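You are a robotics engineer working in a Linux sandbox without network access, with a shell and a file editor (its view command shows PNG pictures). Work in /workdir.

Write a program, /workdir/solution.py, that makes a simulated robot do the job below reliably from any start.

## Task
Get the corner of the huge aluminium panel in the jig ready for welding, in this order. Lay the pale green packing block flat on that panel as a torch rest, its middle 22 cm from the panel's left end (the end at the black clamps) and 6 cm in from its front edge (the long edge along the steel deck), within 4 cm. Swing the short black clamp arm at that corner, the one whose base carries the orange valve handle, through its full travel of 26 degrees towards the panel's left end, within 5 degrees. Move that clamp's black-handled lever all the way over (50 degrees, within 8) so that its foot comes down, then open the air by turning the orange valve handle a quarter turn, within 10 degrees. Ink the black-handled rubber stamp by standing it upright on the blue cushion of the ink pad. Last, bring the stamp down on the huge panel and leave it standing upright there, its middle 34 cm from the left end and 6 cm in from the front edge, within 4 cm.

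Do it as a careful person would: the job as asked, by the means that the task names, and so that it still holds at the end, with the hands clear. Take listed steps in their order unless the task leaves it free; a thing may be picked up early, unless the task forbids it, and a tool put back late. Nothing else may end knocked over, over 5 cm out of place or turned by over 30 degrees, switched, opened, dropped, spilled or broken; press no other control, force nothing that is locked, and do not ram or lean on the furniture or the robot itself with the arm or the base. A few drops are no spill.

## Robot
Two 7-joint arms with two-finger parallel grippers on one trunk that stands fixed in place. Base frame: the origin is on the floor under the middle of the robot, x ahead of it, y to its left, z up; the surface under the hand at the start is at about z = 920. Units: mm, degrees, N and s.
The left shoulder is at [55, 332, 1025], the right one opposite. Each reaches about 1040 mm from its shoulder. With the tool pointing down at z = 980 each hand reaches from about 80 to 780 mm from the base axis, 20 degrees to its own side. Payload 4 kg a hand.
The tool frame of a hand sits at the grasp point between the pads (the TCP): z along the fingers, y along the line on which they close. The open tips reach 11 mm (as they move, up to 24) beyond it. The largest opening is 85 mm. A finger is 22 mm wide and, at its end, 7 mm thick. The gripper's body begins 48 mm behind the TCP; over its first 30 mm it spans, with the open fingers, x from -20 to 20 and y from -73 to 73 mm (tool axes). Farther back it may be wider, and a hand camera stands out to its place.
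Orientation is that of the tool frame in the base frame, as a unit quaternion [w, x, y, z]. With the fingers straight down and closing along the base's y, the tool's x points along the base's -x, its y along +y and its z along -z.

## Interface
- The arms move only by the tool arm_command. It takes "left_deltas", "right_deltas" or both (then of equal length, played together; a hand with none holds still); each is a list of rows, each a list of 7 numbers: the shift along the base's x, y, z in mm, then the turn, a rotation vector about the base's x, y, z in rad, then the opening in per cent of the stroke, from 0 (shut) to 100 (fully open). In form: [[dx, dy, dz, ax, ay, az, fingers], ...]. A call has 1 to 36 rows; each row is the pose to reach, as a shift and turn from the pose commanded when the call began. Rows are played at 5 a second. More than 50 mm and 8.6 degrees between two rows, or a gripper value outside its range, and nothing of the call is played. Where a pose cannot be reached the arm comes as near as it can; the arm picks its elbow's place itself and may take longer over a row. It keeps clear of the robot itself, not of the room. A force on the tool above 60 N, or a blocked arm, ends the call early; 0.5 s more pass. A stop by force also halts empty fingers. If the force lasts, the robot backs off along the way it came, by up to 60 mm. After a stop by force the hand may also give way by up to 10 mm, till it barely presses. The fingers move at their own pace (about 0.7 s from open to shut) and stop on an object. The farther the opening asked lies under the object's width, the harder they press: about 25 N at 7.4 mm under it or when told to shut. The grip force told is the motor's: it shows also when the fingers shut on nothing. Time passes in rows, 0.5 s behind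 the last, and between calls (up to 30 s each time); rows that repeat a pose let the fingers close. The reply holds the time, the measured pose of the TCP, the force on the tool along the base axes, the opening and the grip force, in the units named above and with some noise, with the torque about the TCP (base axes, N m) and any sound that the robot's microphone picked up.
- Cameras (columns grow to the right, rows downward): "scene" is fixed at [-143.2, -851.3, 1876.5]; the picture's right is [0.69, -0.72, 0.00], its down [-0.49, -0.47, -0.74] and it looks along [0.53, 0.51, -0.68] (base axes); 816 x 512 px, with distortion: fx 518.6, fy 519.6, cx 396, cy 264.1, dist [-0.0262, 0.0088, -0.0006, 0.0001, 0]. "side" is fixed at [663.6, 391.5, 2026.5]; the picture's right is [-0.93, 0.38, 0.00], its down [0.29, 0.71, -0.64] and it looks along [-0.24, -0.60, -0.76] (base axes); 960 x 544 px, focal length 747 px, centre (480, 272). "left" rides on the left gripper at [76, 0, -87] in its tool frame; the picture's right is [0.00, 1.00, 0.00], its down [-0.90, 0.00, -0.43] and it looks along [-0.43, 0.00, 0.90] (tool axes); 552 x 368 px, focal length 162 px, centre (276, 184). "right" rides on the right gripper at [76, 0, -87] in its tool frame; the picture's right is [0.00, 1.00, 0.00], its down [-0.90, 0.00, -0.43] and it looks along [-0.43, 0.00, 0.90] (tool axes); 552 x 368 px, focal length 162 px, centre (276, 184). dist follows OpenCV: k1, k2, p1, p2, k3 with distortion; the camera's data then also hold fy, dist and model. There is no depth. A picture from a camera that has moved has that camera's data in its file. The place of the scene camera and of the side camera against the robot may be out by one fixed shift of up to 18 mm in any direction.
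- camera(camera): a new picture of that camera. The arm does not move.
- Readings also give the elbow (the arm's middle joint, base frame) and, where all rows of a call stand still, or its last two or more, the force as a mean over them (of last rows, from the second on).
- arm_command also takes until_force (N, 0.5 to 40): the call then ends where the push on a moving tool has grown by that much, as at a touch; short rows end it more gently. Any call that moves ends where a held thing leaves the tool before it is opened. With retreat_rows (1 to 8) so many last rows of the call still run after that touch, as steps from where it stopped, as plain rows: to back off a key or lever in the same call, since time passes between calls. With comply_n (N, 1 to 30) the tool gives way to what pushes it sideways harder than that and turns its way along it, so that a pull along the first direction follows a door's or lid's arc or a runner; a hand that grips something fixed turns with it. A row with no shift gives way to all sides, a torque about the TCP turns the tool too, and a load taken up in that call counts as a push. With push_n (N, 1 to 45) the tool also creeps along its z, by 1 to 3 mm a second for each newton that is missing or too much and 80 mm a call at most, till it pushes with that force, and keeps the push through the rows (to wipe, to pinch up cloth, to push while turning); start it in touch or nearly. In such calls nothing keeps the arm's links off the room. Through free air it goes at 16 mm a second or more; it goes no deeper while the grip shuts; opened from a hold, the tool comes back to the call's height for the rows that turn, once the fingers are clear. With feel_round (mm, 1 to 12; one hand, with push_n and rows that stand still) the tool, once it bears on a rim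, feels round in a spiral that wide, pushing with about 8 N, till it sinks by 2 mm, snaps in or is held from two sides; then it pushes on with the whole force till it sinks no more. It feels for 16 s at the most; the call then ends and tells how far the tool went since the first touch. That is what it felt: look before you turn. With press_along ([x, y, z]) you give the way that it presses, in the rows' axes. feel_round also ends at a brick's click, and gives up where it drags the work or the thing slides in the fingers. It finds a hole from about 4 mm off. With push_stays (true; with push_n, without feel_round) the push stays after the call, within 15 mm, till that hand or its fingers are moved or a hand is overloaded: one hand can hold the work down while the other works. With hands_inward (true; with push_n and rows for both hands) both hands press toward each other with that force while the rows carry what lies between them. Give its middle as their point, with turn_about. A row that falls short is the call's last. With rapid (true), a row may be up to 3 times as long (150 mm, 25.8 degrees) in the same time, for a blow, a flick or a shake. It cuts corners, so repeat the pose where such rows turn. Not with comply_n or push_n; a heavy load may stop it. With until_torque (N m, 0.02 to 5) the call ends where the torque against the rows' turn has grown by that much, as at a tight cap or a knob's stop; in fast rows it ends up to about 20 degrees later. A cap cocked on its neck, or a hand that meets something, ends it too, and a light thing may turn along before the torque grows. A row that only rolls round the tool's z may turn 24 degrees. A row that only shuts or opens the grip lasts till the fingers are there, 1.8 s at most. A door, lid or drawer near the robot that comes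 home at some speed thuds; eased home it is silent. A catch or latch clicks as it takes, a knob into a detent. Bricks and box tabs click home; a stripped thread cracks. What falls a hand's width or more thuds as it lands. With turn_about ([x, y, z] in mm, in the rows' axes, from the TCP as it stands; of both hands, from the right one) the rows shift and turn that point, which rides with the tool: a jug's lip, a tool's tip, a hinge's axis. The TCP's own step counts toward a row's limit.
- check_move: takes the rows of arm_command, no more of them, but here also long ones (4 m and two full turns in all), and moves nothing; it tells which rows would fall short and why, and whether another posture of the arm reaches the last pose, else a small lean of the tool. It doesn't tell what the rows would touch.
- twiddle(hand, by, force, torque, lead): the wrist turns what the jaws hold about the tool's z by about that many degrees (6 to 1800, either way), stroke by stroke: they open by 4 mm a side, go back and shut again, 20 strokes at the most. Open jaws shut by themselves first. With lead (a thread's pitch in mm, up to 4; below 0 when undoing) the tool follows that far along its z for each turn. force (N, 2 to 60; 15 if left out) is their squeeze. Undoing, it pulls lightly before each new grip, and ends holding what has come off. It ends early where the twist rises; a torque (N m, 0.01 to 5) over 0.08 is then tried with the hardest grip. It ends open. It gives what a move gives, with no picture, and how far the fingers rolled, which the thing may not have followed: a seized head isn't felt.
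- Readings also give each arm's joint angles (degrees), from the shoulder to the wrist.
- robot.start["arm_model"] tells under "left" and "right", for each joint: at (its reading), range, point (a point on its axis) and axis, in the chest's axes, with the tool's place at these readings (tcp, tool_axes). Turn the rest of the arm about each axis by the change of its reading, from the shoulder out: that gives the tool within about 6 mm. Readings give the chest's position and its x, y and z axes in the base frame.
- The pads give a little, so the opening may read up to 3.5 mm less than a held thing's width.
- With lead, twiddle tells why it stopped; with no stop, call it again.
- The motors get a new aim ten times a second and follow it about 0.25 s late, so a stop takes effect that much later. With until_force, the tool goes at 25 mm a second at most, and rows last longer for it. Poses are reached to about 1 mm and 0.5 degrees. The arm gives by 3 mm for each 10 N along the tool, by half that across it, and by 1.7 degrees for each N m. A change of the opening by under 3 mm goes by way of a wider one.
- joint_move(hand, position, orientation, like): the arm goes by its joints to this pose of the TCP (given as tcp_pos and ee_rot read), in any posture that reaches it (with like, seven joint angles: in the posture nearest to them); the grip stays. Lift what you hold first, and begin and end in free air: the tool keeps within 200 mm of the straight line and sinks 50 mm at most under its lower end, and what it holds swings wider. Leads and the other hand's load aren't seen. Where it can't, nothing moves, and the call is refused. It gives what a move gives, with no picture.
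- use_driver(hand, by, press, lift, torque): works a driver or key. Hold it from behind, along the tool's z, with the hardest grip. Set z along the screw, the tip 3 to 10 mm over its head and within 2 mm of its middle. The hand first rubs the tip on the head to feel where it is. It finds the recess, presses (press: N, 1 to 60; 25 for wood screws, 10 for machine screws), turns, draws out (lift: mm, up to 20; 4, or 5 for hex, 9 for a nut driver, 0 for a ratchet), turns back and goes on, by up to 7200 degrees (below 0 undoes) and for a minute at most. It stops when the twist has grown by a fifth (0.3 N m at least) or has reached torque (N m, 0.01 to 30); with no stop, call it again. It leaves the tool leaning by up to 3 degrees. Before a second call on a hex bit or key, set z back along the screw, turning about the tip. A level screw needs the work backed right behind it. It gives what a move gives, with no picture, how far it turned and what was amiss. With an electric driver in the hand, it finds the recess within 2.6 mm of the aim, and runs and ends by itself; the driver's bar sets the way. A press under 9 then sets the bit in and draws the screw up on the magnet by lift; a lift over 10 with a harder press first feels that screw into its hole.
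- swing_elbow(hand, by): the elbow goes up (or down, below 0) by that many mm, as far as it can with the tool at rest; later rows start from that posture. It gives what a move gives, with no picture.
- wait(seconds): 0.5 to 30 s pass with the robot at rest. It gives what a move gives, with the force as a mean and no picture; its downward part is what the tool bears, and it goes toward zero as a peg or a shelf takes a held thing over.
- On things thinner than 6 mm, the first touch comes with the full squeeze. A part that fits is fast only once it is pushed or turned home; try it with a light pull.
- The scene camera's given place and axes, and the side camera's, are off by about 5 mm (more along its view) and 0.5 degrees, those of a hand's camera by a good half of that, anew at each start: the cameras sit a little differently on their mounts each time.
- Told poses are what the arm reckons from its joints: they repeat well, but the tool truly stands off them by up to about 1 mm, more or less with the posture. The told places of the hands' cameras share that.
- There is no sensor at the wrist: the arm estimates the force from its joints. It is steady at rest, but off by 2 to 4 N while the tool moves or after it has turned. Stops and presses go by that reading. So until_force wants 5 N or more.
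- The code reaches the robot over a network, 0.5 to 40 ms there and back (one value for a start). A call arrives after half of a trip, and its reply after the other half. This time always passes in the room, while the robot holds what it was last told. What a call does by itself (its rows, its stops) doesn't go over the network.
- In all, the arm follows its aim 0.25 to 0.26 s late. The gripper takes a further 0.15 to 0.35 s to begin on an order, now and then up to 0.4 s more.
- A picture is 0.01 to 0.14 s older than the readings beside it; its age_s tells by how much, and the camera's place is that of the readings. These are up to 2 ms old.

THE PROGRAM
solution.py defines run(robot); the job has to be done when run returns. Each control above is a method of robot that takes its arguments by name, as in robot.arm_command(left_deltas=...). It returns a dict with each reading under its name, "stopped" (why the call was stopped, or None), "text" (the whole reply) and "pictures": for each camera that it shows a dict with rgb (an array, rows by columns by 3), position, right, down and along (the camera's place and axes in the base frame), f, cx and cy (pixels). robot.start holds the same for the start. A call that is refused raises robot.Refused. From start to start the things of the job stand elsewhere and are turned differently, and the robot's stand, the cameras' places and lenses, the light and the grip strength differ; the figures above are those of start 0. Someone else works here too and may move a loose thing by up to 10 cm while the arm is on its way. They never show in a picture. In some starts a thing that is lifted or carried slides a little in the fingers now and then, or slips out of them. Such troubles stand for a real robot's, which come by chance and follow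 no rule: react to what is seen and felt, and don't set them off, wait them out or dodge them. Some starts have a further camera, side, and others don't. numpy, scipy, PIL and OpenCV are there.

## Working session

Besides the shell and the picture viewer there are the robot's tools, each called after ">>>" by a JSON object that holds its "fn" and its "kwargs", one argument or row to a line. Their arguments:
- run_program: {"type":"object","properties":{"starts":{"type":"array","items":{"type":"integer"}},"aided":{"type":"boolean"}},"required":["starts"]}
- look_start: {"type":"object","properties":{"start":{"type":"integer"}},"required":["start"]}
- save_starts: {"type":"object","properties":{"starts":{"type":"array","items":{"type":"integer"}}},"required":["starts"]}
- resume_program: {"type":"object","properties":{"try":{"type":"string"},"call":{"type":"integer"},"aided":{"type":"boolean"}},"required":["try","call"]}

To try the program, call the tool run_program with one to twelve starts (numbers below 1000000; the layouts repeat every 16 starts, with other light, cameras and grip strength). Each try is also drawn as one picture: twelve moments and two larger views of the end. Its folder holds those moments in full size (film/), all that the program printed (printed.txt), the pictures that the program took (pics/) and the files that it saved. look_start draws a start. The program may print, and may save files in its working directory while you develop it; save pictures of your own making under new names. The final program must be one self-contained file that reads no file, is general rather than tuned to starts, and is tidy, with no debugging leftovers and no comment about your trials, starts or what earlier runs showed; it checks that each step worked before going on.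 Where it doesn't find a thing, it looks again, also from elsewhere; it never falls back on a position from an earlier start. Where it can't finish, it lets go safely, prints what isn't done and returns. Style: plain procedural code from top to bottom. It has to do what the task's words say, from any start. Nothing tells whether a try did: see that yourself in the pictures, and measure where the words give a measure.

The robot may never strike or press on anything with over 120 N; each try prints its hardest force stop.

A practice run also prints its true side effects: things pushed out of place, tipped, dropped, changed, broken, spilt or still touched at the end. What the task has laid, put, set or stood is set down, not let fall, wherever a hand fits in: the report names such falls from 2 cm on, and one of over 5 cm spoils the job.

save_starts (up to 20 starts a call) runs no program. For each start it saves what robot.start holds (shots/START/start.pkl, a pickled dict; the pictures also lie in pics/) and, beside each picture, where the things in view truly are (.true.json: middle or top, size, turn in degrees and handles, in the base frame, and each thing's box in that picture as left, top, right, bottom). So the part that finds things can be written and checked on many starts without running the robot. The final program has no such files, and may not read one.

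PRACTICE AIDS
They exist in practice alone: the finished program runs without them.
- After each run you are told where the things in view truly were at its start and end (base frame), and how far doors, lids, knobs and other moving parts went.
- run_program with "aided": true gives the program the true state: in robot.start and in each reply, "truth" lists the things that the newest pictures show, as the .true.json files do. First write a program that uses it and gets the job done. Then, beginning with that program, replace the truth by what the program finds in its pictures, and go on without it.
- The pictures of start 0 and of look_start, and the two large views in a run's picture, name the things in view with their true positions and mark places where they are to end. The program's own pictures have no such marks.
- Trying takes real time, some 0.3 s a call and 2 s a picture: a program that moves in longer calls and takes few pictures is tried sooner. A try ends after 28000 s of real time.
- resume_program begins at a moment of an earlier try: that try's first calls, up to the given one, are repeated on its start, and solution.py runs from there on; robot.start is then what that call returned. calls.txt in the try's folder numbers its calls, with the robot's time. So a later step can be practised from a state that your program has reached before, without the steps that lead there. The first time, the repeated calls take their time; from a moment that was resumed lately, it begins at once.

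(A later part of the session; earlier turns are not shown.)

View /workdir/runs/019_start1/film.png

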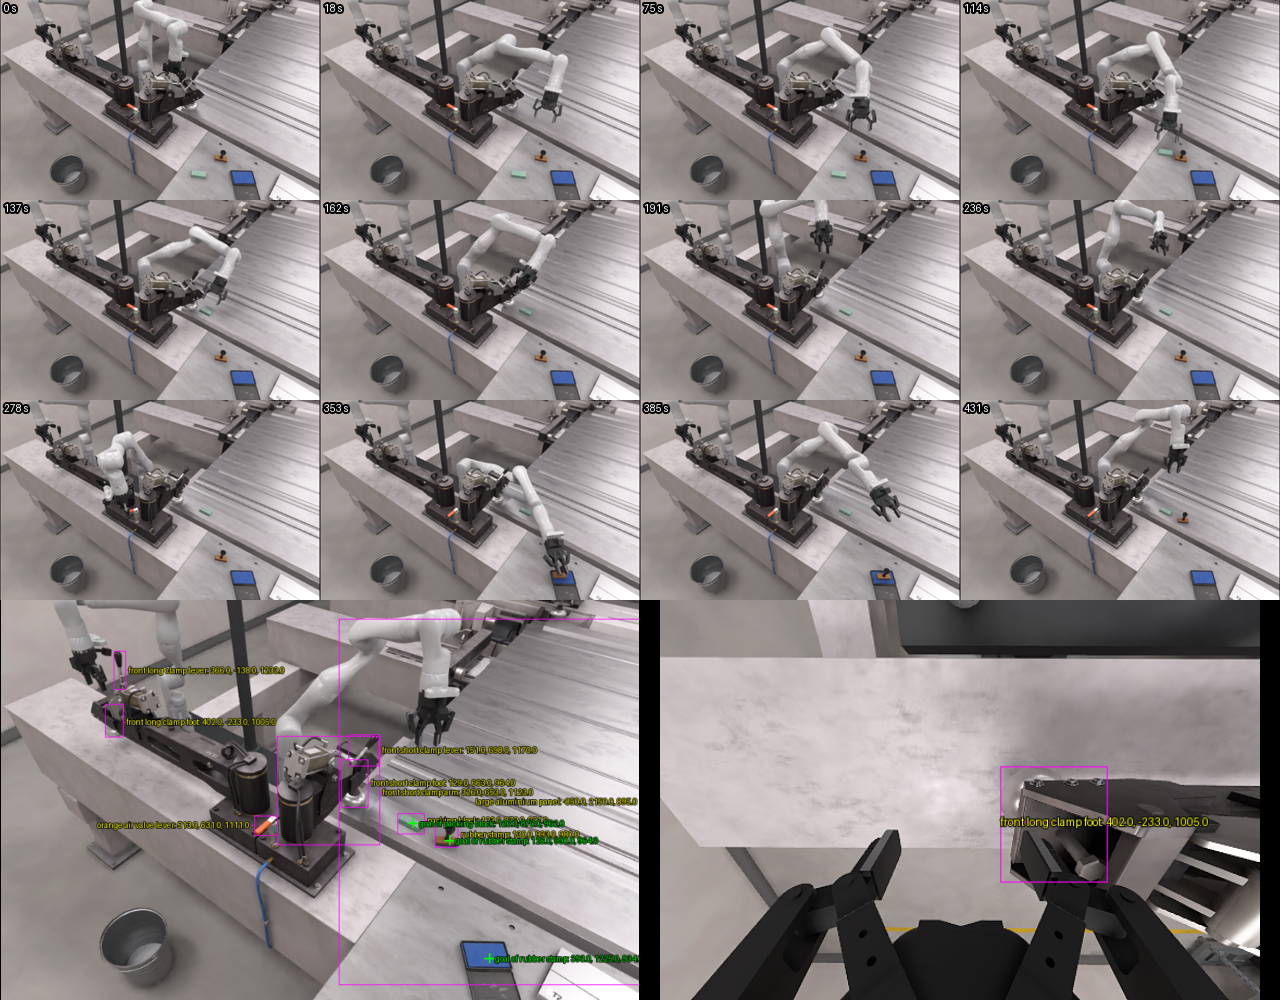

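>>> {"fn": "run_program", "kwargs": {
  "starts": [96,98,99,101,103,104,105,106,108,109,110,111],
  "aided": true
}}

```text
start 96: the program ran to its end; ended at 287 s after 145 calls; force stops 0; side effects: none; picture: runs/020_start96/film.png
truly, at the start (base frame, mm): packing block middle [313.0, -569.0, 928.0], turned -161.0 degrees; large aluminium panel middle [1700.0, -1700.0, 895.0], turned -90.0 degrees; front short clamp arm middle [514.0, -240.0, 1123.0], turned to -26.0 degrees (shut 0.0, open -26.0); front short clamp lever middle [628.0, -343.0, 1215.0], turned to 0.0 degrees (shut 0.0, open 50.0); orange air valve lever middle [365.0, -153.0, 1111.0], turned to 0.0 degrees (shut 0.0, open 90.0); rubber stamp middle [470.0, -544.0, 957.0], turned 176.0 degrees; ink pad top [445.0, -776.0, 934.0], turned -31.0 degrees; front long clamp arm middle [448.0, 249.0, 1099.0], turned to 0.0 degrees (shut 0.0, open -55.0); front long clamp lever middle [484.0, 588.0, 1233.0], turned to 0.0 degrees (shut 0.0, open 70.0); ink pad middle [464.0, -745.0, 928.0], turned -31.0 degrees; front long clamp foot middle [448.0, 683.0, 1005.0], slid to 0.0 (shut 0.0, open 44.0); wire brush middle [59.0, -972.0, 940.0], turned -90.0 degrees
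truly, at the end (base frame, mm): packing block middle [729.0, -419.0, 951.0], turned -120.0 degrees; large aluminium panel middle [1700.0, -1700.0, 895.0], turned -90.0 degrees; front short clamp arm middle [524.0, -204.0, 1123.0], turned to -0.4 degrees (shut 0.0, open -26.0); front short clamp lever middle [698.0, -249.0, 1170.0], turned to 50.0 degrees (shut 0.0, open 50.0); orange air valve lever middle [337.0, -181.0, 1111.0], turned to 90.0 degrees (shut 0.0, open 90.0); rubber stamp middle [722.0, -539.0, 980.0], turned 146.0 degrees; ink pad top [445.0, -776.0, 934.0], turned -31.0 degrees; front long clamp arm middle [448.0, 249.0, 1099.0], turned to 0.0 degrees (shut 0.0, open -55.0); front long clamp lever middle [484.0, 588.0, 1233.0], turned to 0.0 degrees (shut 0.0, open 70.0); front long clamp foot middle [448.0, 683.0, 1005.0], slid to 0.0 (shut 0.0, open 44.0); front short clamp foot middle [721.0, -214.0, 964.0], slid to 42.6 (shut 0.0, open 44.0); ink pad middle [464.0, -745.0, 928.0], turned -31.0 degrees
truly, parts that move: front short clamp arm turns from 0 (shut) to -26 (open) degrees: -26 at the start, -26 to 0 on the way, -0.4 at the end; front short clamp lever turns from 0 (shut) to 50 (open) degrees: 0 at the start, 0 to 50 on the way, 50 at the end; orange air valve lever turns from 0 (shut) to 90 (open) degrees: 0 at the start, 0 to 90 on the way, 90 at the end; front long clamp arm turns from 0 (shut) to -55 (open) degrees: 0 at the start, 0 to 0 on the way, 0 at the end; front long clamp lever turns from 0 (shut) to 70 (open) degrees: 0 at the start, 0 to 0 on the way, 0 at the end; front long clamp foot slides from 0 (shut) to 44 (open) mm: 0 at the start, 0 to 0 on the way, 0 at the end; front short clamp foot slides from 0 (shut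) to 44 (open) mm: 0 at the start, 0 to 42.6 on the way, 42.6 at the end
Done: find the jig
Done: lay the packing block on the panel
Done: swing the short clamp arm
Done: move the clamp's lever over
Done: open the air valve
Done: ink the stamp
Done: stand the stamp on the panel
Done: confirm that block and stamp are in place

start 98: the program ran to its end; ended at 295 s after 148 calls; force stops 0; side effects: none; picture: runs/020_start98/film.png
truly, at the start (base frame, mm): packing block middle [210.0, -573.0, 928.0], turned -146.0 degrees; large aluminium panel middle [1600.0, -1700.0, 895.0], turned -90.0 degrees; front short clamp arm middle [414.0, -240.0, 1123.0], turned to -26.0 degrees (shut 0.0, open -26.0); front short clamp lever middle [528.0, -343.0, 1215.0], turned to 0.0 degrees (shut 0.0, open 50.0); orange air valve lever middle [265.0, -153.0, 1111.0], turned to 0.0 degrees (shut 0.0, open 90.0); rubber stamp middle [396.0, -596.0, 957.0], turned -29.0 degrees; ink pad top [344.0, -712.0, 934.0], turned -127.0 degrees; front long clamp arm middle [348.0, 249.0, 1099.0], turned to 0.0 degrees (shut 0.0, open -55.0); ink pad middle [373.0, -734.0, 928.0], turned -127.0 degrees; front long clamp lever middle [384.0, 588.0, 1233.0], turned to 0.0 degrees (shut 0.0, open 70.0); front long clamp foot middle [348.0, 683.0, 1005.0], slid to 0.0 (shut 0.0, open 44.0); wire brush middle [-41.0, -968.0, 940.0], turned -90.0 degrees; aluminium test panel middle [190.0, -1060.0, 931.0], turned -87.0 degrees
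truly, at the end (base frame, mm): packing block middle [627.0, -419.0, 951.0], turned 89.0 degrees; large aluminium panel middle [1600.0, -1700.0, 895.0], turned -90.0 degrees; front short clamp arm middle [424.0, -204.0, 1123.0], turned to -0.2 degrees (shut 0.0, open -26.0); front short clamp lever middle [599.0, -248.0, 1170.0], turned to 50.0 degrees (shut 0.0, open 50.0); orange air valve lever middle [237.0, -181.0, 1111.0], turned to 90.0 degrees (shut 0.0, open 90.0); rubber stamp middle [623.0, -540.0, 980.0], turned -119.0 degrees; ink pad top [344.0, -712.0, 934.0], turned -127.0 degrees; front long clamp arm middle [348.0, 249.0, 1099.0], turned to 0.0 degrees (shut 0.0, open -55.0); front long clamp lever middle [384.0, 588.0, 1233.0], turned to 0.0 degrees (shut 0.0, open 70.0); ink pad middle [373.0, -734.0, 928.0], turned -127.0 degrees; front short clamp foot middle [621.0, -213.0, 964.0], slid to 42.6 (shut 0.0, open 44.0); front long clamp foot middle [348.0, 683.0, 1005.0], slid to 0.0 (shut 0.0, open 44.0)
truly, parts that move: front short clamp arm turns from 0 (shut) to -26 (open) degrees: -26 at the start, -26 to 0 on the way, -0.2 at the end; front short clamp lever turns from 0 (shut) to 50 (open) degrees: 0 at the start, 0 to 50 on the way, 50 at the end; orange air valve lever turns from 0 (shut) to 90 (open) degrees: 0 at the start, 0 to 90 on the way, 90 at the end; front long clamp arm turns from 0 (shut) to -55 (open) degrees: 0 at the start, 0 to 0 on the way, 0 at the end; front long clamp lever turns from 0 (shut) to 70 (open) degrees: 0 at the start, 0 to 0 on the way, 0 at the end; front long clamp foot slides from 0 (shut) to 44 (open) mm: 0 at the start, 0 to 0 on the way, 0 at the end; front short clamp foot slides from 0 (shut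) to 44 (open) mm: 0 at the start, 0 to 42.6 on the way, 42.6 at the end
Done: find the jig
Done: lay the packing block on the panel
Done: swing the short clamp arm
Done: move the clamp's lever over
Done: open the air valve
Done: ink the stamp
Done: stand the stamp on the panel
Done: confirm that block and stamp are in place

start 99: the program ran to its end; ended at 297 s after 149 calls; force stops 0; side effects: none; picture: runs/020_start99/film.png
truly, at the start (base frame, mm): packing block middle [226.0, -631.0, 928.0], turned 73.0 degrees; large aluminium panel middle [1600.0, -1700.0, 895.0], turned -90.0 degrees; front short clamp arm middle [414.0, -240.0, 1123.0], turned to -26.0 degrees (shut 0.0, open -26.0); front short clamp lever middle [528.0, -343.0, 1215.0], turned to 0.0 degrees (shut 0.0, open 50.0); orange air valve lever middle [265.0, -153.0, 1111.0], turned to 0.0 degrees (shut 0.0, open 90.0); rubber stamp middle [373.0, -579.0, 957.0], turned -168.0 degrees; ink pad top [296.0, -812.0, 934.0], turned -61.0 degrees; front long clamp arm middle [348.0, 249.0, 1099.0], turned to 0.0 degrees (shut 0.0, open -55.0); ink pad middle [328.0, -794.0, 928.0], turned -61.0 degrees; front long clamp lever middle [384.0, 588.0, 1233.0], turned to 0.0 degrees (shut 0.0, open 70.0); front long clamp foot middle [348.0, 683.0, 1005.0], slid to 0.0 (shut 0.0, open 44.0); aluminium test panel middle [190.0, -1060.0, 931.0], turned -87.0 degrees
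truly, at the end (base frame, mm): packing block middle [628.0, -421.0, 951.0], turned 92.0 degrees; large aluminium panel middle [1600.0, -1700.0, 895.0], turned -90.0 degrees; front short clamp arm middle [424.0, -203.0, 1123.0], turned to -0.1 degrees (shut 0.0, open -26.0); front short clamp lever middle [599.0, -248.0, 1170.0], turned to 50.0 degrees (shut 0.0, open 50.0); orange air valve lever middle [237.0, -181.0, 1111.0], turned to 90.0 degrees (shut 0.0, open 90.0); rubber stamp middle [620.0, -543.0, 980.0], turned 122.0 degrees; ink pad top [296.0, -812.0, 934.0], turned -61.0 degrees; front long clamp arm middle [348.0, 249.0, 1099.0], turned to 0.0 degrees (shut 0.0, open -55.0); front long clamp lever middle [384.0, 588.0, 1233.0], turned to 0.0 degrees (shut 0.0, open 70.0); front short clamp foot middle [621.0, -213.0, 964.0], slid to 42.6 (shut 0.0, open 44.0); front long clamp foot middle [348.0, 683.0, 1005.0], slid to 0.0 (shut 0.0, open 44.0); ink pad middle [328.0, -794.0, 928.0], turned -61.0 degrees
truly, parts that move: front short clamp arm turns from 0 (shut) to -26 (open) degrees: -26 at the start, -26 to 0 on the way, -0.1 at the end; front short clamp lever turns from 0 (shut) to 50 (open) degrees: 0 at the start, 0 to 50 on the way, 50 at the end; orange air valve lever turns from 0 (shut) to 90 (open) degrees: 0 at the start, 0 to 90 on the way, 90 at the end; front long clamp arm turns from 0 (shut) to -55 (open) degrees: 0 at the start, 0 to 0 on the way, 0 at the end; front long clamp lever turns from 0 (shut) to 70 (open) degrees: 0 at the start, 0 to 0 on the way, 0 at the end; front long clamp foot slides from 0 (shut) to 44 (open) mm: 0 at the start, 0 to 0 on the way, 0 at the end; front short clamp foot slides from 0 (shut) to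 44 (open) mm: 0 at the start, 0 to 42.6 on the way, 42.6 at the end
Done: find the jig
Done: lay the packing block on the panel
Done: swing the short clamp arm
Done: move the clamp's lever over
Done: open the air valve
Done: ink the stamp
Done: stand the stamp on the panel
Done: confirm that block and stamp are in place

start 101: the program ran to its end; ended at 296 s after 148 calls; force stops 0; side effects: none; picture: runs/020_start101/film.png
truly, at the start (base frame, mm): packing block middle [305.0, -575.0, 928.0], turned -77.0 degrees; large aluminium panel middle [1650.0, -1700.0, 895.0], turned -90.0 degrees; front short clamp arm middle [464.0, -240.0, 1123.0], turned to -26.0 degrees (shut 0.0, open -26.0); front short clamp lever middle [578.0, -343.0, 1215.0], turned to 0.0 degrees (shut 0.0, open 50.0); orange air valve lever middle [315.0, -153.0, 1111.0], turned to 0.0 degrees (shut 0.0, open 90.0); rubber stamp middle [399.0, -566.0, 957.0], turned -159.0 degrees; ink pad top [251.0, -735.0, 934.0], turned -171.0 degrees; front long clamp arm middle [398.0, 249.0, 1099.0], turned to 0.0 degrees (shut 0.0, open -55.0); ink pad middle [256.0, -771.0, 928.0], turned -171.0 degrees; front long clamp lever middle [434.0, 588.0, 1233.0], turned to 0.0 degrees (shut 0.0, open 70.0); front long clamp foot middle [398.0, 683.0, 1005.0], slid to 0.0 (shut 0.0, open 44.0); wire brush middle [9.0, -984.0, 940.0], turned -90.0 degrees
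truly, at the end (base frame, mm): packing block middle [672.0, -422.0, 951.0], turned -90.0 degrees; large aluminium panel middle [1650.0, -1700.0, 895.0], turned -90.0 degrees; front short clamp arm middle [474.0, -203.0, 1123.0], turned to -0.1 degrees (shut 0.0, open -26.0); front short clamp lever middle [649.0, -248.0, 1170.0], turned to 50.0 degrees (shut 0.0, open 50.0); orange air valve lever middle [287.0, -181.0, 1111.0], turned to 90.0 degrees (shut 0.0, open 90.0); rubber stamp middle [675.0, -541.0, 980.0], turned -150.0 degrees; ink pad top [251.0, -735.0, 934.0], turned -171.0 degrees; front long clamp arm middle [398.0, 249.0, 1099.0], turned to 0.0 degrees (shut 0.0, open -55.0); front long clamp lever middle [434.0, 588.0, 1233.0], turned to 0.0 degrees (shut 0.0, open 70.0); front short clamp foot middle [671.0, -213.0, 964.0], slid to 42.6 (shut 0.0, open 44.0); front long clamp foot middle [398.0, 683.0, 1005.0], slid to 0.0 (shut 0.0, open 44.0)
truly, parts that move: front short clamp arm turns from 0 (shut) to -26 (open) degrees: -26 at the start, -26 to 0 on the way, -0.1 at the end; front short clamp lever turns from 0 (shut) to 50 (open) degrees: 0 at the start, 0 to 50 on the way, 50 at the end; orange air valve lever turns from 0 (shut) to 90 (open) degrees: 0 at the start, 0 to 90 on the way, 90 at the end; front long clamp arm turns from 0 (shut) to -55 (open) degrees: 0 at the start, 0 to 0 on the way, 0 at the end; front long clamp lever turns from 0 (shut) to 70 (open) degrees: 0 at the start, 0 to 0 on the way, 0 at the end; front long clamp foot slides from 0 (shut) to 44 (open) mm: 0 at the start, 0 to 0 on the way, 0 at the end; front short clamp foot slides from 0 (shut) to 44 (open) mm: 0 at the start, 0 to 42.6 on the way, 42.6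 at the end
Done: find the jig
Done: lay the packing block on the panel
Done: swing the short clamp arm
Done: move the clamp's lever over
Done: open the air valve
Done: ink the stamp
Done: stand the stamp on the panel
Done: confirm that block and stamp are in place

start 103: the program ran to its end; ended at 296 s after 161 calls; force stops 0; side effects: none; picture: runs/020_start103/film.png
truly, at the start (base frame, mm): packing block middle [187.0, -662.0, 928.0], turned -111.0 degrees; large aluminium panel middle [1600.0, -1650.0, 895.0], turned -90.0 degrees; front short clamp arm middle [414.0, -190.0, 1123.0], turned to -26.0 degrees (shut 0.0, open -26.0); front short clamp lever middle [528.0, -293.0, 1215.0], turned to 0.0 degrees (shut 0.0, open 50.0); orange air valve lever middle [265.0, -103.0, 1111.0], turned to 0.0 degrees (shut 0.0, open 90.0); rubber stamp middle [380.0, -472.0, 957.0], turned -90.0 degrees; ink pad top [329.0, -711.0, 934.0], turned 12.0 degrees; front long clamp arm middle [348.0, 299.0, 1099.0], turned to 0.0 degrees (shut 0.0, open -55.0); ink pad middle [321.0, -676.0, 928.0], turned 12.0 degrees; front long clamp lever middle [384.0, 638.0, 1233.0], turned to 0.0 degrees (shut 0.0, open 70.0); wire brush middle [-41.0, -857.0, 940.0], turned -90.0 degrees; aluminium test panel middle [190.0, -1010.0, 931.0], turned -87.0 degrees; front long clamp foot middle [348.0, 733.0, 1005.0], slid to 0.0 (shut 0.0, open 44.0)
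truly, at the end (base frame, mm): packing block middle [625.0, -368.0, 951.0], turned -90.0 degrees; large aluminium panel middle [1600.0, -1650.0, 895.0], turned -90.0 degrees; front short clamp arm middle [424.0, -153.0, 1123.0], turned to -0.0 degrees (shut 0.0, open -26.0); front short clamp lever middle [599.0, -197.0, 1170.0], turned to 50.0 degrees (shut 0.0, open 50.0); orange air valve lever middle [237.0, -131.0, 1111.0], turned to 90.0 degrees (shut 0.0, open 90.0); rubber stamp middle [624.0, -487.0, 980.0], turned -123.0 degrees; ink pad top [329.0, -711.0, 934.0], turned 12.0 degrees; front long clamp arm middle [348.0, 299.0, 1099.0], turned to 0.0 degrees (shut 0.0, open -55.0); front long clamp lever middle [384.0, 638.0, 1233.0], turned to 0.0 degrees (shut 0.0, open 70.0); front short clamp foot middle [621.0, -162.0, 964.0], slid to 42.6 (shut 0.0, open 44.0); ink pad middle [321.0, -676.0, 928.0], turned 12.0 degrees; front long clamp foot middle [348.0, 733.0, 1005.0], slid to 0.0 (shut 0.0, open 44.0)
truly, parts that move: front short clamp arm turns from 0 (shut) to -26 (open) degrees: -26 at the start, -26 to 0 on the way, -0 at the end; front short clamp lever turns from 0 (shut) to 50 (open) degrees: 0 at the start, 0 to 50 on the way, 50 at the end; orange air valve lever turns from 0 (shut) to 90 (open) degrees: 0 at the start, 0 to 90 on the way, 90 at the end; front long clamp arm turns from 0 (shut) to -55 (open) degrees: 0 at the start, 0 to 0 on the way, 0 at the end; front long clamp lever turns from 0 (shut) to 70 (open) degrees: 0 at the start, 0 to 0 on the way, 0 at the end; front long clamp foot slides from 0 (shut) to 44 (open) mm: 0 at the start, 0 to 0 on the way, 0 at the end; front short clamp foot slides from 0 (shut) to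 44 (open) mm: 0 at the start, 0 to 42.6 on the way, 42.6 at the end
Done: find the jig
Done: lay the packing block on the panel
Done: swing the short clamp arm
Done: move the clamp's lever over
Done: open the air valve
Done: ink the stamp
Done: stand the stamp on the panel
Done: confirm that block and stamp are in place

start 104: the program ran to its end; ended at 297 s after 154 calls; force stops 0; side effects: none; picture: runs/020_start104/film.png
truly, at the start (base frame, mm): packing block middle [232.0, -545.0, 928.0], turned 7.0 degrees; large aluminium panel middle [1650.0, -1700.0, 895.0], turned -90.0 degrees; front short clamp arm middle [464.0, -240.0, 1123.0], turned to -26.0 degrees (shut 0.0, open -26.0); front short clamp lever middle [578.0, -343.0, 1215.0], turned to 0.0 degrees (shut 0.0, open 50.0); orange air valve lever middle [315.0, -153.0, 1111.0], turned to 0.0 degrees (shut 0.0, open 90.0); rubber stamp middle [436.0, -545.0, 957.0], turned 77.0 degrees; ink pad top [379.0, -714.0, 934.0], turned 19.0 degrees; front long clamp arm middle [398.0, 249.0, 1099.0], turned to 0.0 degrees (shut 0.0, open -55.0); front long clamp lever middle [434.0, 588.0, 1233.0], turned to 0.0 degrees (shut 0.0, open 70.0); ink pad middle [367.0, -680.0, 928.0], turned 19.0 degrees; wire brush middle [9.0, -912.0, 940.0], turned -90.0 degrees; front long clamp foot middle [398.0, 683.0, 1005.0], slid to 0.0 (shut 0.0, open 44.0)
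truly, at the end (base frame, mm): packing block middle [670.0, -421.0, 951.0], turned 88.0 degrees; large aluminium panel middle [1650.0, -1700.0, 895.0], turned -90.0 degrees; front short clamp arm middle [474.0, -203.0, 1123.0], turned to -0.0 degrees (shut 0.0, open -26.0); front short clamp lever middle [649.0, -247.0, 1170.0], turned to 50.0 degrees (shut 0.0, open 50.0); orange air valve lever middle [287.0, -181.0, 1111.0], turned to 90.0 degrees (shut 0.0, open 90.0); rubber stamp middle [677.0, -539.0, 980.0], turned 31.0 degrees; ink pad top [379.0, -714.0, 934.0], turned 19.0 degrees; front long clamp arm middle [398.0, 249.0, 1099.0], turned to 0.0 degrees (shut 0.0, open -55.0); front long clamp lever middle [434.0, 588.0, 1233.0], turned to 0.0 degrees (shut 0.0, open 70.0); front short clamp foot middle [671.0, -212.0, 964.0], slid to 42.6 (shut 0.0, open 44.0); ink pad middle [367.0, -680.0, 928.0], turned 19.0 degrees; front long clamp foot middle [398.0, 683.0, 1005.0], slid to 0.0 (shut 0.0, open 44.0)
truly, parts that move: front short clamp arm turns from 0 (shut) to -26 (open) degrees: -26 at the start, -26 to 0 on the way, -0 at the end; front short clamp lever turns from 0 (shut) to 50 (open) degrees: 0 at the start, 0 to 50 on the way, 50 at the end; orange air valve lever turns from 0 (shut) to 90 (open) degrees: 0 at the start, 0 to 90 on the way, 90 at the end; front long clamp arm turns from 0 (shut) to -55 (open) degrees: 0 at the start, 0 to 0 on the way, 0 at the end; front long clamp lever turns from 0 (shut) to 70 (open) degrees: 0 at the start, 0 to 0 on the way, 0 at the end; front long clamp foot slides from 0 (shut) to 44 (open) mm: 0 at the start, 0 to 0 on the way, 0 at the end; front short clamp foot slides from 0 (shut) to 44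 (open) mm: 0 at the start, 0 to 42.6 on the way, 42.6 at the end
Done: find the jig
Done: lay the packing block on the panel
Done: swing the short clamp arm
Done: move the clamp's lever over
Done: open the air valve
Done: ink the stamp
Done: stand the stamp on the panel
Done: confirm that block and stamp are in place

start 105: the program ran to its end; ended at 288 s after 144 calls; force stops 0; side effects: none; picture: runs/020_start105/film.png
truly, at the start (base frame, mm): packing block middle [209.0, -581.0, 928.0], turned -176.0 degrees; large aluminium panel middle [1600.0, -1700.0, 895.0], turned -90.0 degrees; front short clamp arm middle [414.0, -240.0, 1123.0], turned to -26.0 degrees (shut 0.0, open -26.0); front short clamp lever middle [528.0, -343.0, 1215.0], turned to 0.0 degrees (shut 0.0, open 50.0); orange air valve lever middle [265.0, -153.0, 1111.0], turned to 0.0 degrees (shut 0.0, open 90.0); rubber stamp middle [378.0, -596.0, 957.0], turned 0.0 degrees; ink pad top [279.0, -763.0, 934.0], turned -55.0 degrees; front long clamp arm middle [348.0, 249.0, 1099.0], turned to 0.0 degrees (shut 0.0, open -55.0); ink pad middle [309.0, -742.0, 928.0], turned -55.0 degrees; front long clamp lever middle [384.0, 588.0, 1233.0], turned to 0.0 degrees (shut 0.0, open 70.0); wire brush middle [-41.0, -908.0, 940.0], turned -90.0 degrees; front long clamp foot middle [348.0, 683.0, 1005.0], slid to 0.0 (shut 0.0, open 44.0); aluminium test panel middle [190.0, -1060.0, 931.0], turned -87.0 degrees
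truly, at the end (base frame, mm): packing block middle [624.0, -419.0, 951.0], turned -120.0 degrees; large aluminium panel middle [1600.0, -1700.0, 895.0], turned -90.0 degrees; front short clamp arm middle [424.0, -203.0, 1123.0], turned to -0.0 degrees (shut 0.0, open -26.0); front short clamp lever middle [599.0, -247.0, 1170.0], turned to 50.0 degrees (shut 0.0, open 50.0); orange air valve lever middle [237.0, -181.0, 1111.0], turned to 90.0 degrees (shut 0.0, open 90.0); rubber stamp middle [621.0, -541.0, 980.0], turned -63.0 degrees; ink pad top [279.0, -763.0, 934.0], turned -55.0 degrees; front long clamp arm middle [348.0, 249.0, 1099.0], turned to 0.0 degrees (shut 0.0, open -55.0); front long clamp lever middle [384.0, 588.0, 1233.0], turned to 0.0 degrees (shut 0.0, open 70.0); front short clamp foot middle [621.0, -212.0, 964.0], slid to 42.6 (shut 0.0, open 44.0); front long clamp foot middle [348.0, 683.0, 1005.0], slid to 0.0 (shut 0.0, open 44.0); ink pad middle [309.0, -742.0, 928.0], turned -55.0 degrees
truly, parts that move: front short clamp arm turns from 0 (shut) to -26 (open) degrees: -26 at the start, -26 to 0 on the way, -0 at the end; front short clamp lever turns from 0 (shut) to 50 (open) degrees: 0 at the start, 0 to 50 on the way, 50 at the end; orange air valve lever turns from 0 (shut) to 90 (open) degrees: 0 at the start, 0 to 90 on the way, 90 at the end; front long clamp arm turns from 0 (shut) to -55 (open) degrees: 0 at the start, 0 to 0 on the way, 0 at the end; front long clamp lever turns from 0 (shut) to 70 (open) degrees: 0 at the start, 0 to 0 on the way, 0 at the end; front long clamp foot slides from 0 (shut) to 44 (open) mm: 0 at the start, 0 to 0 on the way, 0 at the end; front short clamp foot slides from 0 (shut) to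 44 (open) mm: 0 at the start, 0 to 42.6 on the way, 42.6 at the end
Done: find the jig
Done: lay the packing block on the panel
Done: swing the short clamp arm
Done: move the clamp's lever over
Done: open the air valve
Done: ink the stamp
Done: stand the stamp on the panel
Done: confirm that block and stamp are in place

start 106: the program ran to its end; ended at 296 s after 152 calls; force stops 0; side effects: none; picture: runs/020_start106/film.png
truly, at the start (base frame, mm): packing block middle [206.0, -499.0, 928.0], turned -146.0 degrees; large aluminium panel middle [1600.0, -1650.0, 895.0], turned -90.0 degrees; front short clamp arm middle [414.0, -190.0, 1123.0], turned to -26.0 degrees (shut 0.0, open -26.0); front short clamp lever middle [528.0, -293.0, 1215.0], turned to 0.0 degrees (shut 0.0, open 50.0); orange air valve lever middle [265.0, -103.0, 1111.0], turned to 0.0 degrees (shut 0.0, open 90.0); rubber stamp middle [385.0, -583.0, 957.0], turned -86.0 degrees; ink pad top [175.0, -696.0, 934.0], turned -91.0 degrees; front long clamp arm middle [348.0, 299.0, 1099.0], turned to 0.0 degrees (shut 0.0, open -55.0); front short clamp foot middle [587.0, -285.0, 1007.0], slid to 0.0 (shut 0.0, open 44.0); front long clamp lever middle [384.0, 638.0, 1233.0], turned to 0.0 degrees (shut 0.0, open 70.0); front long clamp foot middle [348.0, 733.0, 1005.0], slid to 0.0 (shut 0.0, open 44.0)
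truly, at the end (base frame, mm): packing block middle [627.0, -374.0, 951.0], turned 90.0 degrees; large aluminium panel middle [1600.0, -1650.0, 895.0], turned -90.0 degrees; front short clamp arm middle [424.0, -154.0, 1123.0], turned to -0.3 degrees (shut 0.0, open -26.0); front short clamp lever middle [599.0, -199.0, 1170.0], turned to 50.0 degrees (shut 0.0, open 50.0); orange air valve lever middle [237.0, -131.0, 1111.0], turned to 90.0 degrees (shut 0.0, open 90.0); rubber stamp middle [619.0, -491.0, 980.0], turned -92.0 degrees; ink pad top [175.0, -696.0, 934.0], turned -91.0 degrees; front long clamp arm middle [348.0, 299.0, 1099.0], turned to 0.0 degrees (shut 0.0, open -55.0); front long clamp lever middle [384.0, 638.0, 1233.0], turned to 0.0 degrees (shut 0.0, open 70.0); front short clamp foot middle [621.0, -164.0, 964.0], slid to 42.6 (shut 0.0, open 44.0); front long clamp foot middle [348.0, 733.0, 1005.0], slid to 0.0 (shut 0.0, open 44.0)
truly, parts that move: front short clamp arm turns from 0 (shut) to -26 (open) degrees: -26 at the start, -26 to 0 on the way, -0.3 at the end; front short clamp lever turns from 0 (shut) to 50 (open) degrees: 0 at the start, 0 to 50 on the way, 50 at the end; orange air valve lever turns from 0 (shut) to 90 (open) degrees: 0 at the start, 0 to 90 on the way, 90 at the end; front long clamp arm turns from 0 (shut) to -55 (open) degrees: 0 at the start, 0 to 0 on the way, 0 at the end; front short clamp foot slides from 0 (shut) to 44 (open) mm: 0 at the start, 0 to 42.6 on the way, 42.6 at the end; front long clamp lever turns from 0 (shut) to 70 (open) degrees: 0 at the start, 0 to 0 on the way, 0 at the end; front long clamp foot slides from 0 (shut) to 44 (open) mm: 0 at the start, 0 to 0 on the way, 0 at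 the end
Done: find the jig
Done: lay the packing block on the panel
Done: swing the short clamp arm
Done: move the clamp's lever over
Done: open the air valve
Done: ink the stamp
Done: stand the stamp on the panel
Done: confirm that block and stamp are in place

start 108: the program ran to its end; ended at 295 s after 155 calls; force stops 0; side effects: none; picture: runs/020_start108/film.png
truly, at the start (base frame, mm): packing block middle [184.0, -591.0, 928.0], turned 76.0 degrees; large aluminium panel middle [1600.0, -1700.0, 895.0], turned -90.0 degrees; front short clamp arm middle [414.0, -240.0, 1123.0], turned to -26.0 degrees (shut 0.0, open -26.0); front short clamp lever middle [528.0, -343.0, 1215.0], turned to 0.0 degrees (shut 0.0, open 50.0); orange air valve lever middle [265.0, -153.0, 1111.0], turned to 0.0 degrees (shut 0.0, open 90.0); rubber stamp middle [352.0, -544.0, 957.0], turned -168.0 degrees; ink pad top [224.0, -742.0, 934.0], turned -168.0 degrees; front long clamp arm middle [348.0, 249.0, 1099.0], turned to 0.0 degrees (shut 0.0, open -55.0); ink pad middle [231.0, -777.0, 928.0], turned -168.0 degrees; front long clamp lever middle [384.0, 588.0, 1233.0], turned to 0.0 degrees (shut 0.0, open 70.0); aluminium test panel middle [190.0, -1060.0, 931.0], turned -87.0 degrees
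truly, at the end (base frame, mm): packing block middle [624.0, -418.0, 951.0], turned 90.0 degrees; large aluminium panel middle [1600.0, -1700.0, 895.0], turned -90.0 degrees; front short clamp arm middle [424.0, -203.0, 1123.0], turned to -0.0 degrees (shut 0.0, open -26.0); front short clamp lever middle [599.0, -247.0, 1170.0], turned to 50.0 degrees (shut 0.0, open 50.0); orange air valve lever middle [237.0, -181.0, 1111.0], turned to 90.0 degrees (shut 0.0, open 90.0); rubber stamp middle [627.0, -538.0, 980.0], turned 179.0 degrees; ink pad top [224.0, -742.0, 934.0], turned -168.0 degrees; front long clamp arm middle [348.0, 249.0, 1099.0], turned to 0.0 degrees (shut 0.0, open -55.0); front long clamp lever middle [384.0, 588.0, 1233.0], turned to 0.0 degrees (shut 0.0, open 70.0); front short clamp foot middle [621.0, -212.0, 964.0], slid to 42.6 (shut 0.0, open 44.0)
truly, parts that move: front short clamp arm turns from 0 (shut) to -26 (open) degrees: -26 at the start, -26 to 0 on the way, -0 at the end; front short clamp lever turns from 0 (shut) to 50 (open) degrees: 0 at the start, 0 to 50 on the way, 50 at the end; orange air valve lever turns from 0 (shut) to 90 (open) degrees: 0 at the start, 0 to 90 on the way, 90 at the end; front long clamp arm turns from 0 (shut) to -55 (open) degrees: 0 at the start, 0 to 0 on the way, 0 at the end; front long clamp lever turns from 0 (shut) to 70 (open) degrees: 0 at the start, 0 to 0 on the way, 0 at the end; front short clamp foot slides from 0 (shut) to 44 (open) mm: 0 at the start, 0 to 42.6 on the way, 42.6 at the end; front long clamp foot slides from 0 (shut) to 44 (open) mm: 0 at the start, 0 to 0 on the way, 0 at the end
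Done: find the jig
Done: lay the packing block on the panel
Done: swing the short clamp arm
Done: move the clamp's lever over
Done: open the air valve
Done: ink the stamp
Done: stand the stamp on the panel
Done: confirm that block and stamp are in place

start 109: the program ran to its end; ended at 285 s after 147 calls; force stops 0; side effects: none; picture: runs/020_start109/film.png
truly, at the start (base frame, mm): packing block middle [239.0, -601.0, 928.0], turned -115.0 degrees; large aluminium panel middle [1600.0, -1700.0, 895.0], turned -90.0 degrees; front short clamp arm middle [414.0, -240.0, 1123.0], turned to -26.0 degrees (shut 0.0, open -26.0); front short clamp lever middle [528.0, -343.0, 1215.0], turned to 0.0 degrees (shut 0.0, open 50.0); orange air valve lever middle [265.0, -153.0, 1111.0], turned to 0.0 degrees (shut 0.0, open 90.0); rubber stamp middle [338.0, -551.0, 957.0], turned 48.0 degrees; ink pad top [247.0, -733.0, 934.0], turned 124.0 degrees; front long clamp arm middle [348.0, 249.0, 1099.0], turned to 0.0 degrees (shut 0.0, open -55.0); ink pad middle [217.0, -753.0, 928.0], turned 124.0 degrees; aluminium test panel middle [190.0, -1060.0, 931.0], turned -87.0 degrees
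truly, at the end (base frame, mm): packing block middle [620.0, -421.0, 951.0], turned -90.0 degrees; large aluminium panel middle [1600.0, -1700.0, 895.0], turned -90.0 degrees; front short clamp arm middle [424.0, -203.0, 1123.0], turned to -0.0 degrees (shut 0.0, open -26.0); front short clamp lever middle [599.0, -247.0, 1170.0], turned to 50.0 degrees (shut 0.0, open 50.0); orange air valve lever middle [237.0, -181.0, 1111.0], turned to 90.0 degrees (shut 0.0, open 90.0); rubber stamp middle [621.0, -543.0, 980.0], turned 117.0 degrees; ink pad top [247.0, -733.0, 934.0], turned 124.0 degrees; front long clamp arm middle [348.0, 249.0, 1099.0], turned to 0.0 degrees (shut 0.0, open -55.0); front short clamp foot middle [621.0, -212.0, 964.0], slid to 42.6 (shut 0.0, open 44.0); ink pad middle [217.0, -753.0, 928.0], turned 124.0 degrees
truly, parts that move: front short clamp arm turns from 0 (shut) to -26 (open) degrees: -26 at the start, -26 to 0 on the way, -0 at the end; front short clamp lever turns from 0 (shut) to 50 (open) degrees: 0 at the start, 0 to 50 on the way, 50 at the end; orange air valve lever turns from 0 (shut) to 90 (open) degrees: 0 at the start, 0 to 90 on the way, 90 at the end; front long clamp arm turns from 0 (shut) to -55 (open) degrees: 0 at the start, 0 to 0 on the way, 0 at the end; front short clamp foot slides from 0 (shut) to 44 (open) mm: 0 at the start, 0 to 42.6 on the way, 42.6 at the end; front long clamp foot slides from 0 (shut) to 44 (open) mm: 0 at the start, 0 to 0 on the way, 0 at the end
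Done: find the jig
Done: lay the packing block on the panel
Done: swing the short clamp arm
Done: move the clamp's lever over
Done: open the air valve
Done: ink the stamp
Done: stand the stamp on the panel
Done: confirm that block and stamp are in place

start 110: the program ran to its end; ended at 379 s after 205 calls; force stops 0; side effects: none; picture: runs/020_start110/film.png
truly, at the start (base frame, mm): packing block middle [290.0, -738.0, 928.0], turned 144.0 degrees; large aluminium panel middle [1700.0, -1700.0, 895.0], turned -90.0 degrees; front short clamp arm middle [514.0, -240.0, 1123.0], turned to -26.0 degrees (shut 0.0, open -26.0); front short clamp lever middle [628.0, -343.0, 1215.0], turned to 0.0 degrees (shut 0.0, open 50.0); orange air valve lever middle [365.0, -153.0, 1111.0], turned to 0.0 degrees (shut 0.0, open 90.0); rubber stamp middle [486.0, -587.0, 957.0], turned -27.0 degrees; ink pad top [457.0, -717.0, 934.0], turned -133.0 degrees; front long clamp arm middle [448.0, 249.0, 1099.0], turned to 0.0 degrees (shut 0.0, open -55.0); front short clamp foot middle [687.0, -335.0, 1007.0], slid to 0.0 (shut 0.0, open 44.0); front long clamp foot middle [448.0, 683.0, 1005.0], slid to 0.0 (shut 0.0, open 44.0)
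truly, at the end (base frame, mm): packing block middle [726.0, -417.0, 951.0], turned -119.0 degrees; large aluminium panel middle [1700.0, -1700.0, 895.0], turned -90.0 degrees; front short clamp arm middle [524.0, -203.0, 1123.0], turned to -0.0 degrees (shut 0.0, open -26.0); front short clamp lever middle [699.0, -247.0, 1170.0], turned to 50.0 degrees (shut 0.0, open 50.0); orange air valve lever middle [337.0, -181.0, 1111.0], turned to 90.0 degrees (shut 0.0, open 90.0); rubber stamp middle [724.0, -537.0, 980.0], turned 33.0 degrees; ink pad top [457.0, -717.0, 934.0], turned -133.0 degrees; front long clamp arm middle [448.0, 249.0, 1099.0], turned to 0.0 degrees (shut 0.0, open -55.0); front long clamp foot middle [448.0, 683.0, 1005.0], slid to 0.0 (shut 0.0, open 44.0); front short clamp foot middle [721.0, -212.0, 964.0], slid to 42.6 (shut 0.0, open 44.0); ink pad middle [483.0, -742.0, 928.0], turned -133.0 degrees
truly, parts that move: front short clamp arm turns from 0 (shut) to -26 (open) degrees: -26 at the start, -26 to 0 on the way, -0 at the end; front short clamp lever turns from 0 (shut) to 50 (open) degrees: 0 at the start, 0 to 50 on the way, 50 at the end; orange air valve lever turns from 0 (shut) to 90 (open) degrees: 0 at the start, 0 to 90 on the way, 90 at the end; front long clamp arm turns from 0 (shut) to -55 (open) degrees: 0 at the start, 0 to 0 on the way, 0 at the end; front short clamp foot slides from 0 (shut) to 44 (open) mm: 0 at the start, 0 to 42.6 on the way, 42.6 at the end; front long clamp foot slides from 0 (shut) to 44 (open) mm: 0 at the start, 0 to 0 on the way, 0 at the end
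Done: find the jig
Done: lay the packing block on the panel
Done: swing the short clamp arm
Done: move the clamp's lever over
Done: open the air valve
Done: ink the stamp
Done: stand the stamp on the panel
Done: confirm that block and stamp are in place

start 111: the program ran to its end; ended at 290 s after 149 calls; force stops 0; side effects: none; picture: runs/020_start111/film.png
truly, at the start (base frame, mm): packing block middle [225.0, -549.0, 928.0], turned -129.0 degrees; large aluminium panel middle [1600.0, -1700.0, 895.0], turned -90.0 degrees; front short clamp arm middle [414.0, -240.0, 1123.0], turned to -26.0 degrees (shut 0.0, open -26.0); front short clamp lever middle [528.0, -343.0, 1215.0], turned to 0.0 degrees (shut 0.0, open 50.0); orange air valve lever middle [265.0, -153.0, 1111.0], turned to 0.0 degrees (shut 0.0, open 90.0); rubber stamp middle [377.0, -551.0, 957.0], turned 125.0 degrees; ink pad top [208.0, -716.0, 934.0], turned 116.0 degrees; front long clamp arm middle [348.0, 249.0, 1099.0], turned to 0.0 degrees (shut 0.0, open -55.0); ink pad middle [175.0, -732.0, 928.0], turned 116.0 degrees; front long clamp foot middle [348.0, 683.0, 1005.0], slid to 0.0 (shut 0.0, open 44.0); wire brush middle [-41.0, -971.0, 940.0], turned -90.0 degrees; aluminium test panel middle [190.0, -1060.0, 931.0], turned -87.0 degrees
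truly, at the end (base frame, mm): packing block middle [624.0, -419.0, 951.0], turned -120.0 degrees; large aluminium panel middle [1600.0, -1700.0, 895.0], turned -90.0 degrees; front short clamp arm middle [424.0, -203.0, 1123.0], turned to -0.0 degrees (shut 0.0, open -26.0); front short clamp lever middle [599.0, -247.0, 1170.0], turned to 50.0 degrees (shut 0.0, open 50.0); orange air valve lever middle [237.0, -181.0, 1111.0], turned to 90.0 degrees (shut 0.0, open 90.0); rubber stamp middle [626.0, -539.0, 980.0], turned 119.0 degrees; ink pad top [208.0, -716.0, 934.0], turned 116.0 degrees; front long clamp arm middle [348.0, 249.0, 1099.0], turned to 0.0 degrees (shut 0.0, open -55.0); front short clamp foot middle [621.0, -212.0, 964.0], slid to 42.6 (shut 0.0, open 44.0); front long clamp foot middle [348.0, 683.0, 1005.0], slid to 0.0 (shut 0.0, open 44.0)
truly, parts that move: front short clamp arm turns from 0 (shut) to -26 (open) degrees: -26 at the start, -26 to 0 on the way, -0 at the end; front short clamp lever turns from 0 (shut) to 50 (open) degrees: 0 at the start, 0 to 50 on the way, 50 at the end; orange air valve lever turns from 0 (shut) to 90 (open) degrees: 0 at the start, 0 to 90 on the way, 90 at the end; front long clamp arm turns from 0 (shut) to -55 (open) degrees: 0 at the start, 0 to 0 on the way, 0 at the end; front long clamp foot slides from 0 (shut) to 44 (open) mm: 0 at the start, 0 to 0 on the way, 0 at the end; front short clamp foot slides from 0 (shut) to 44 (open) mm: 0 at the start, 0 to 42.6 on the way, 42.6 at the end; front long clamp lever turns from 0 (shut) to 70 (open) degrees: 0 at the start, 0 to 0 on the way, 0 at the end
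Done: find the jig
Done: lay the packing block on the panel
Done: swing the short clamp arm
Done: move the clamp's lever over
Done: open the air valve
Done: ink the stamp
Done: stand the stamp on the panel
Done: confirm that block and stamp are in place
```

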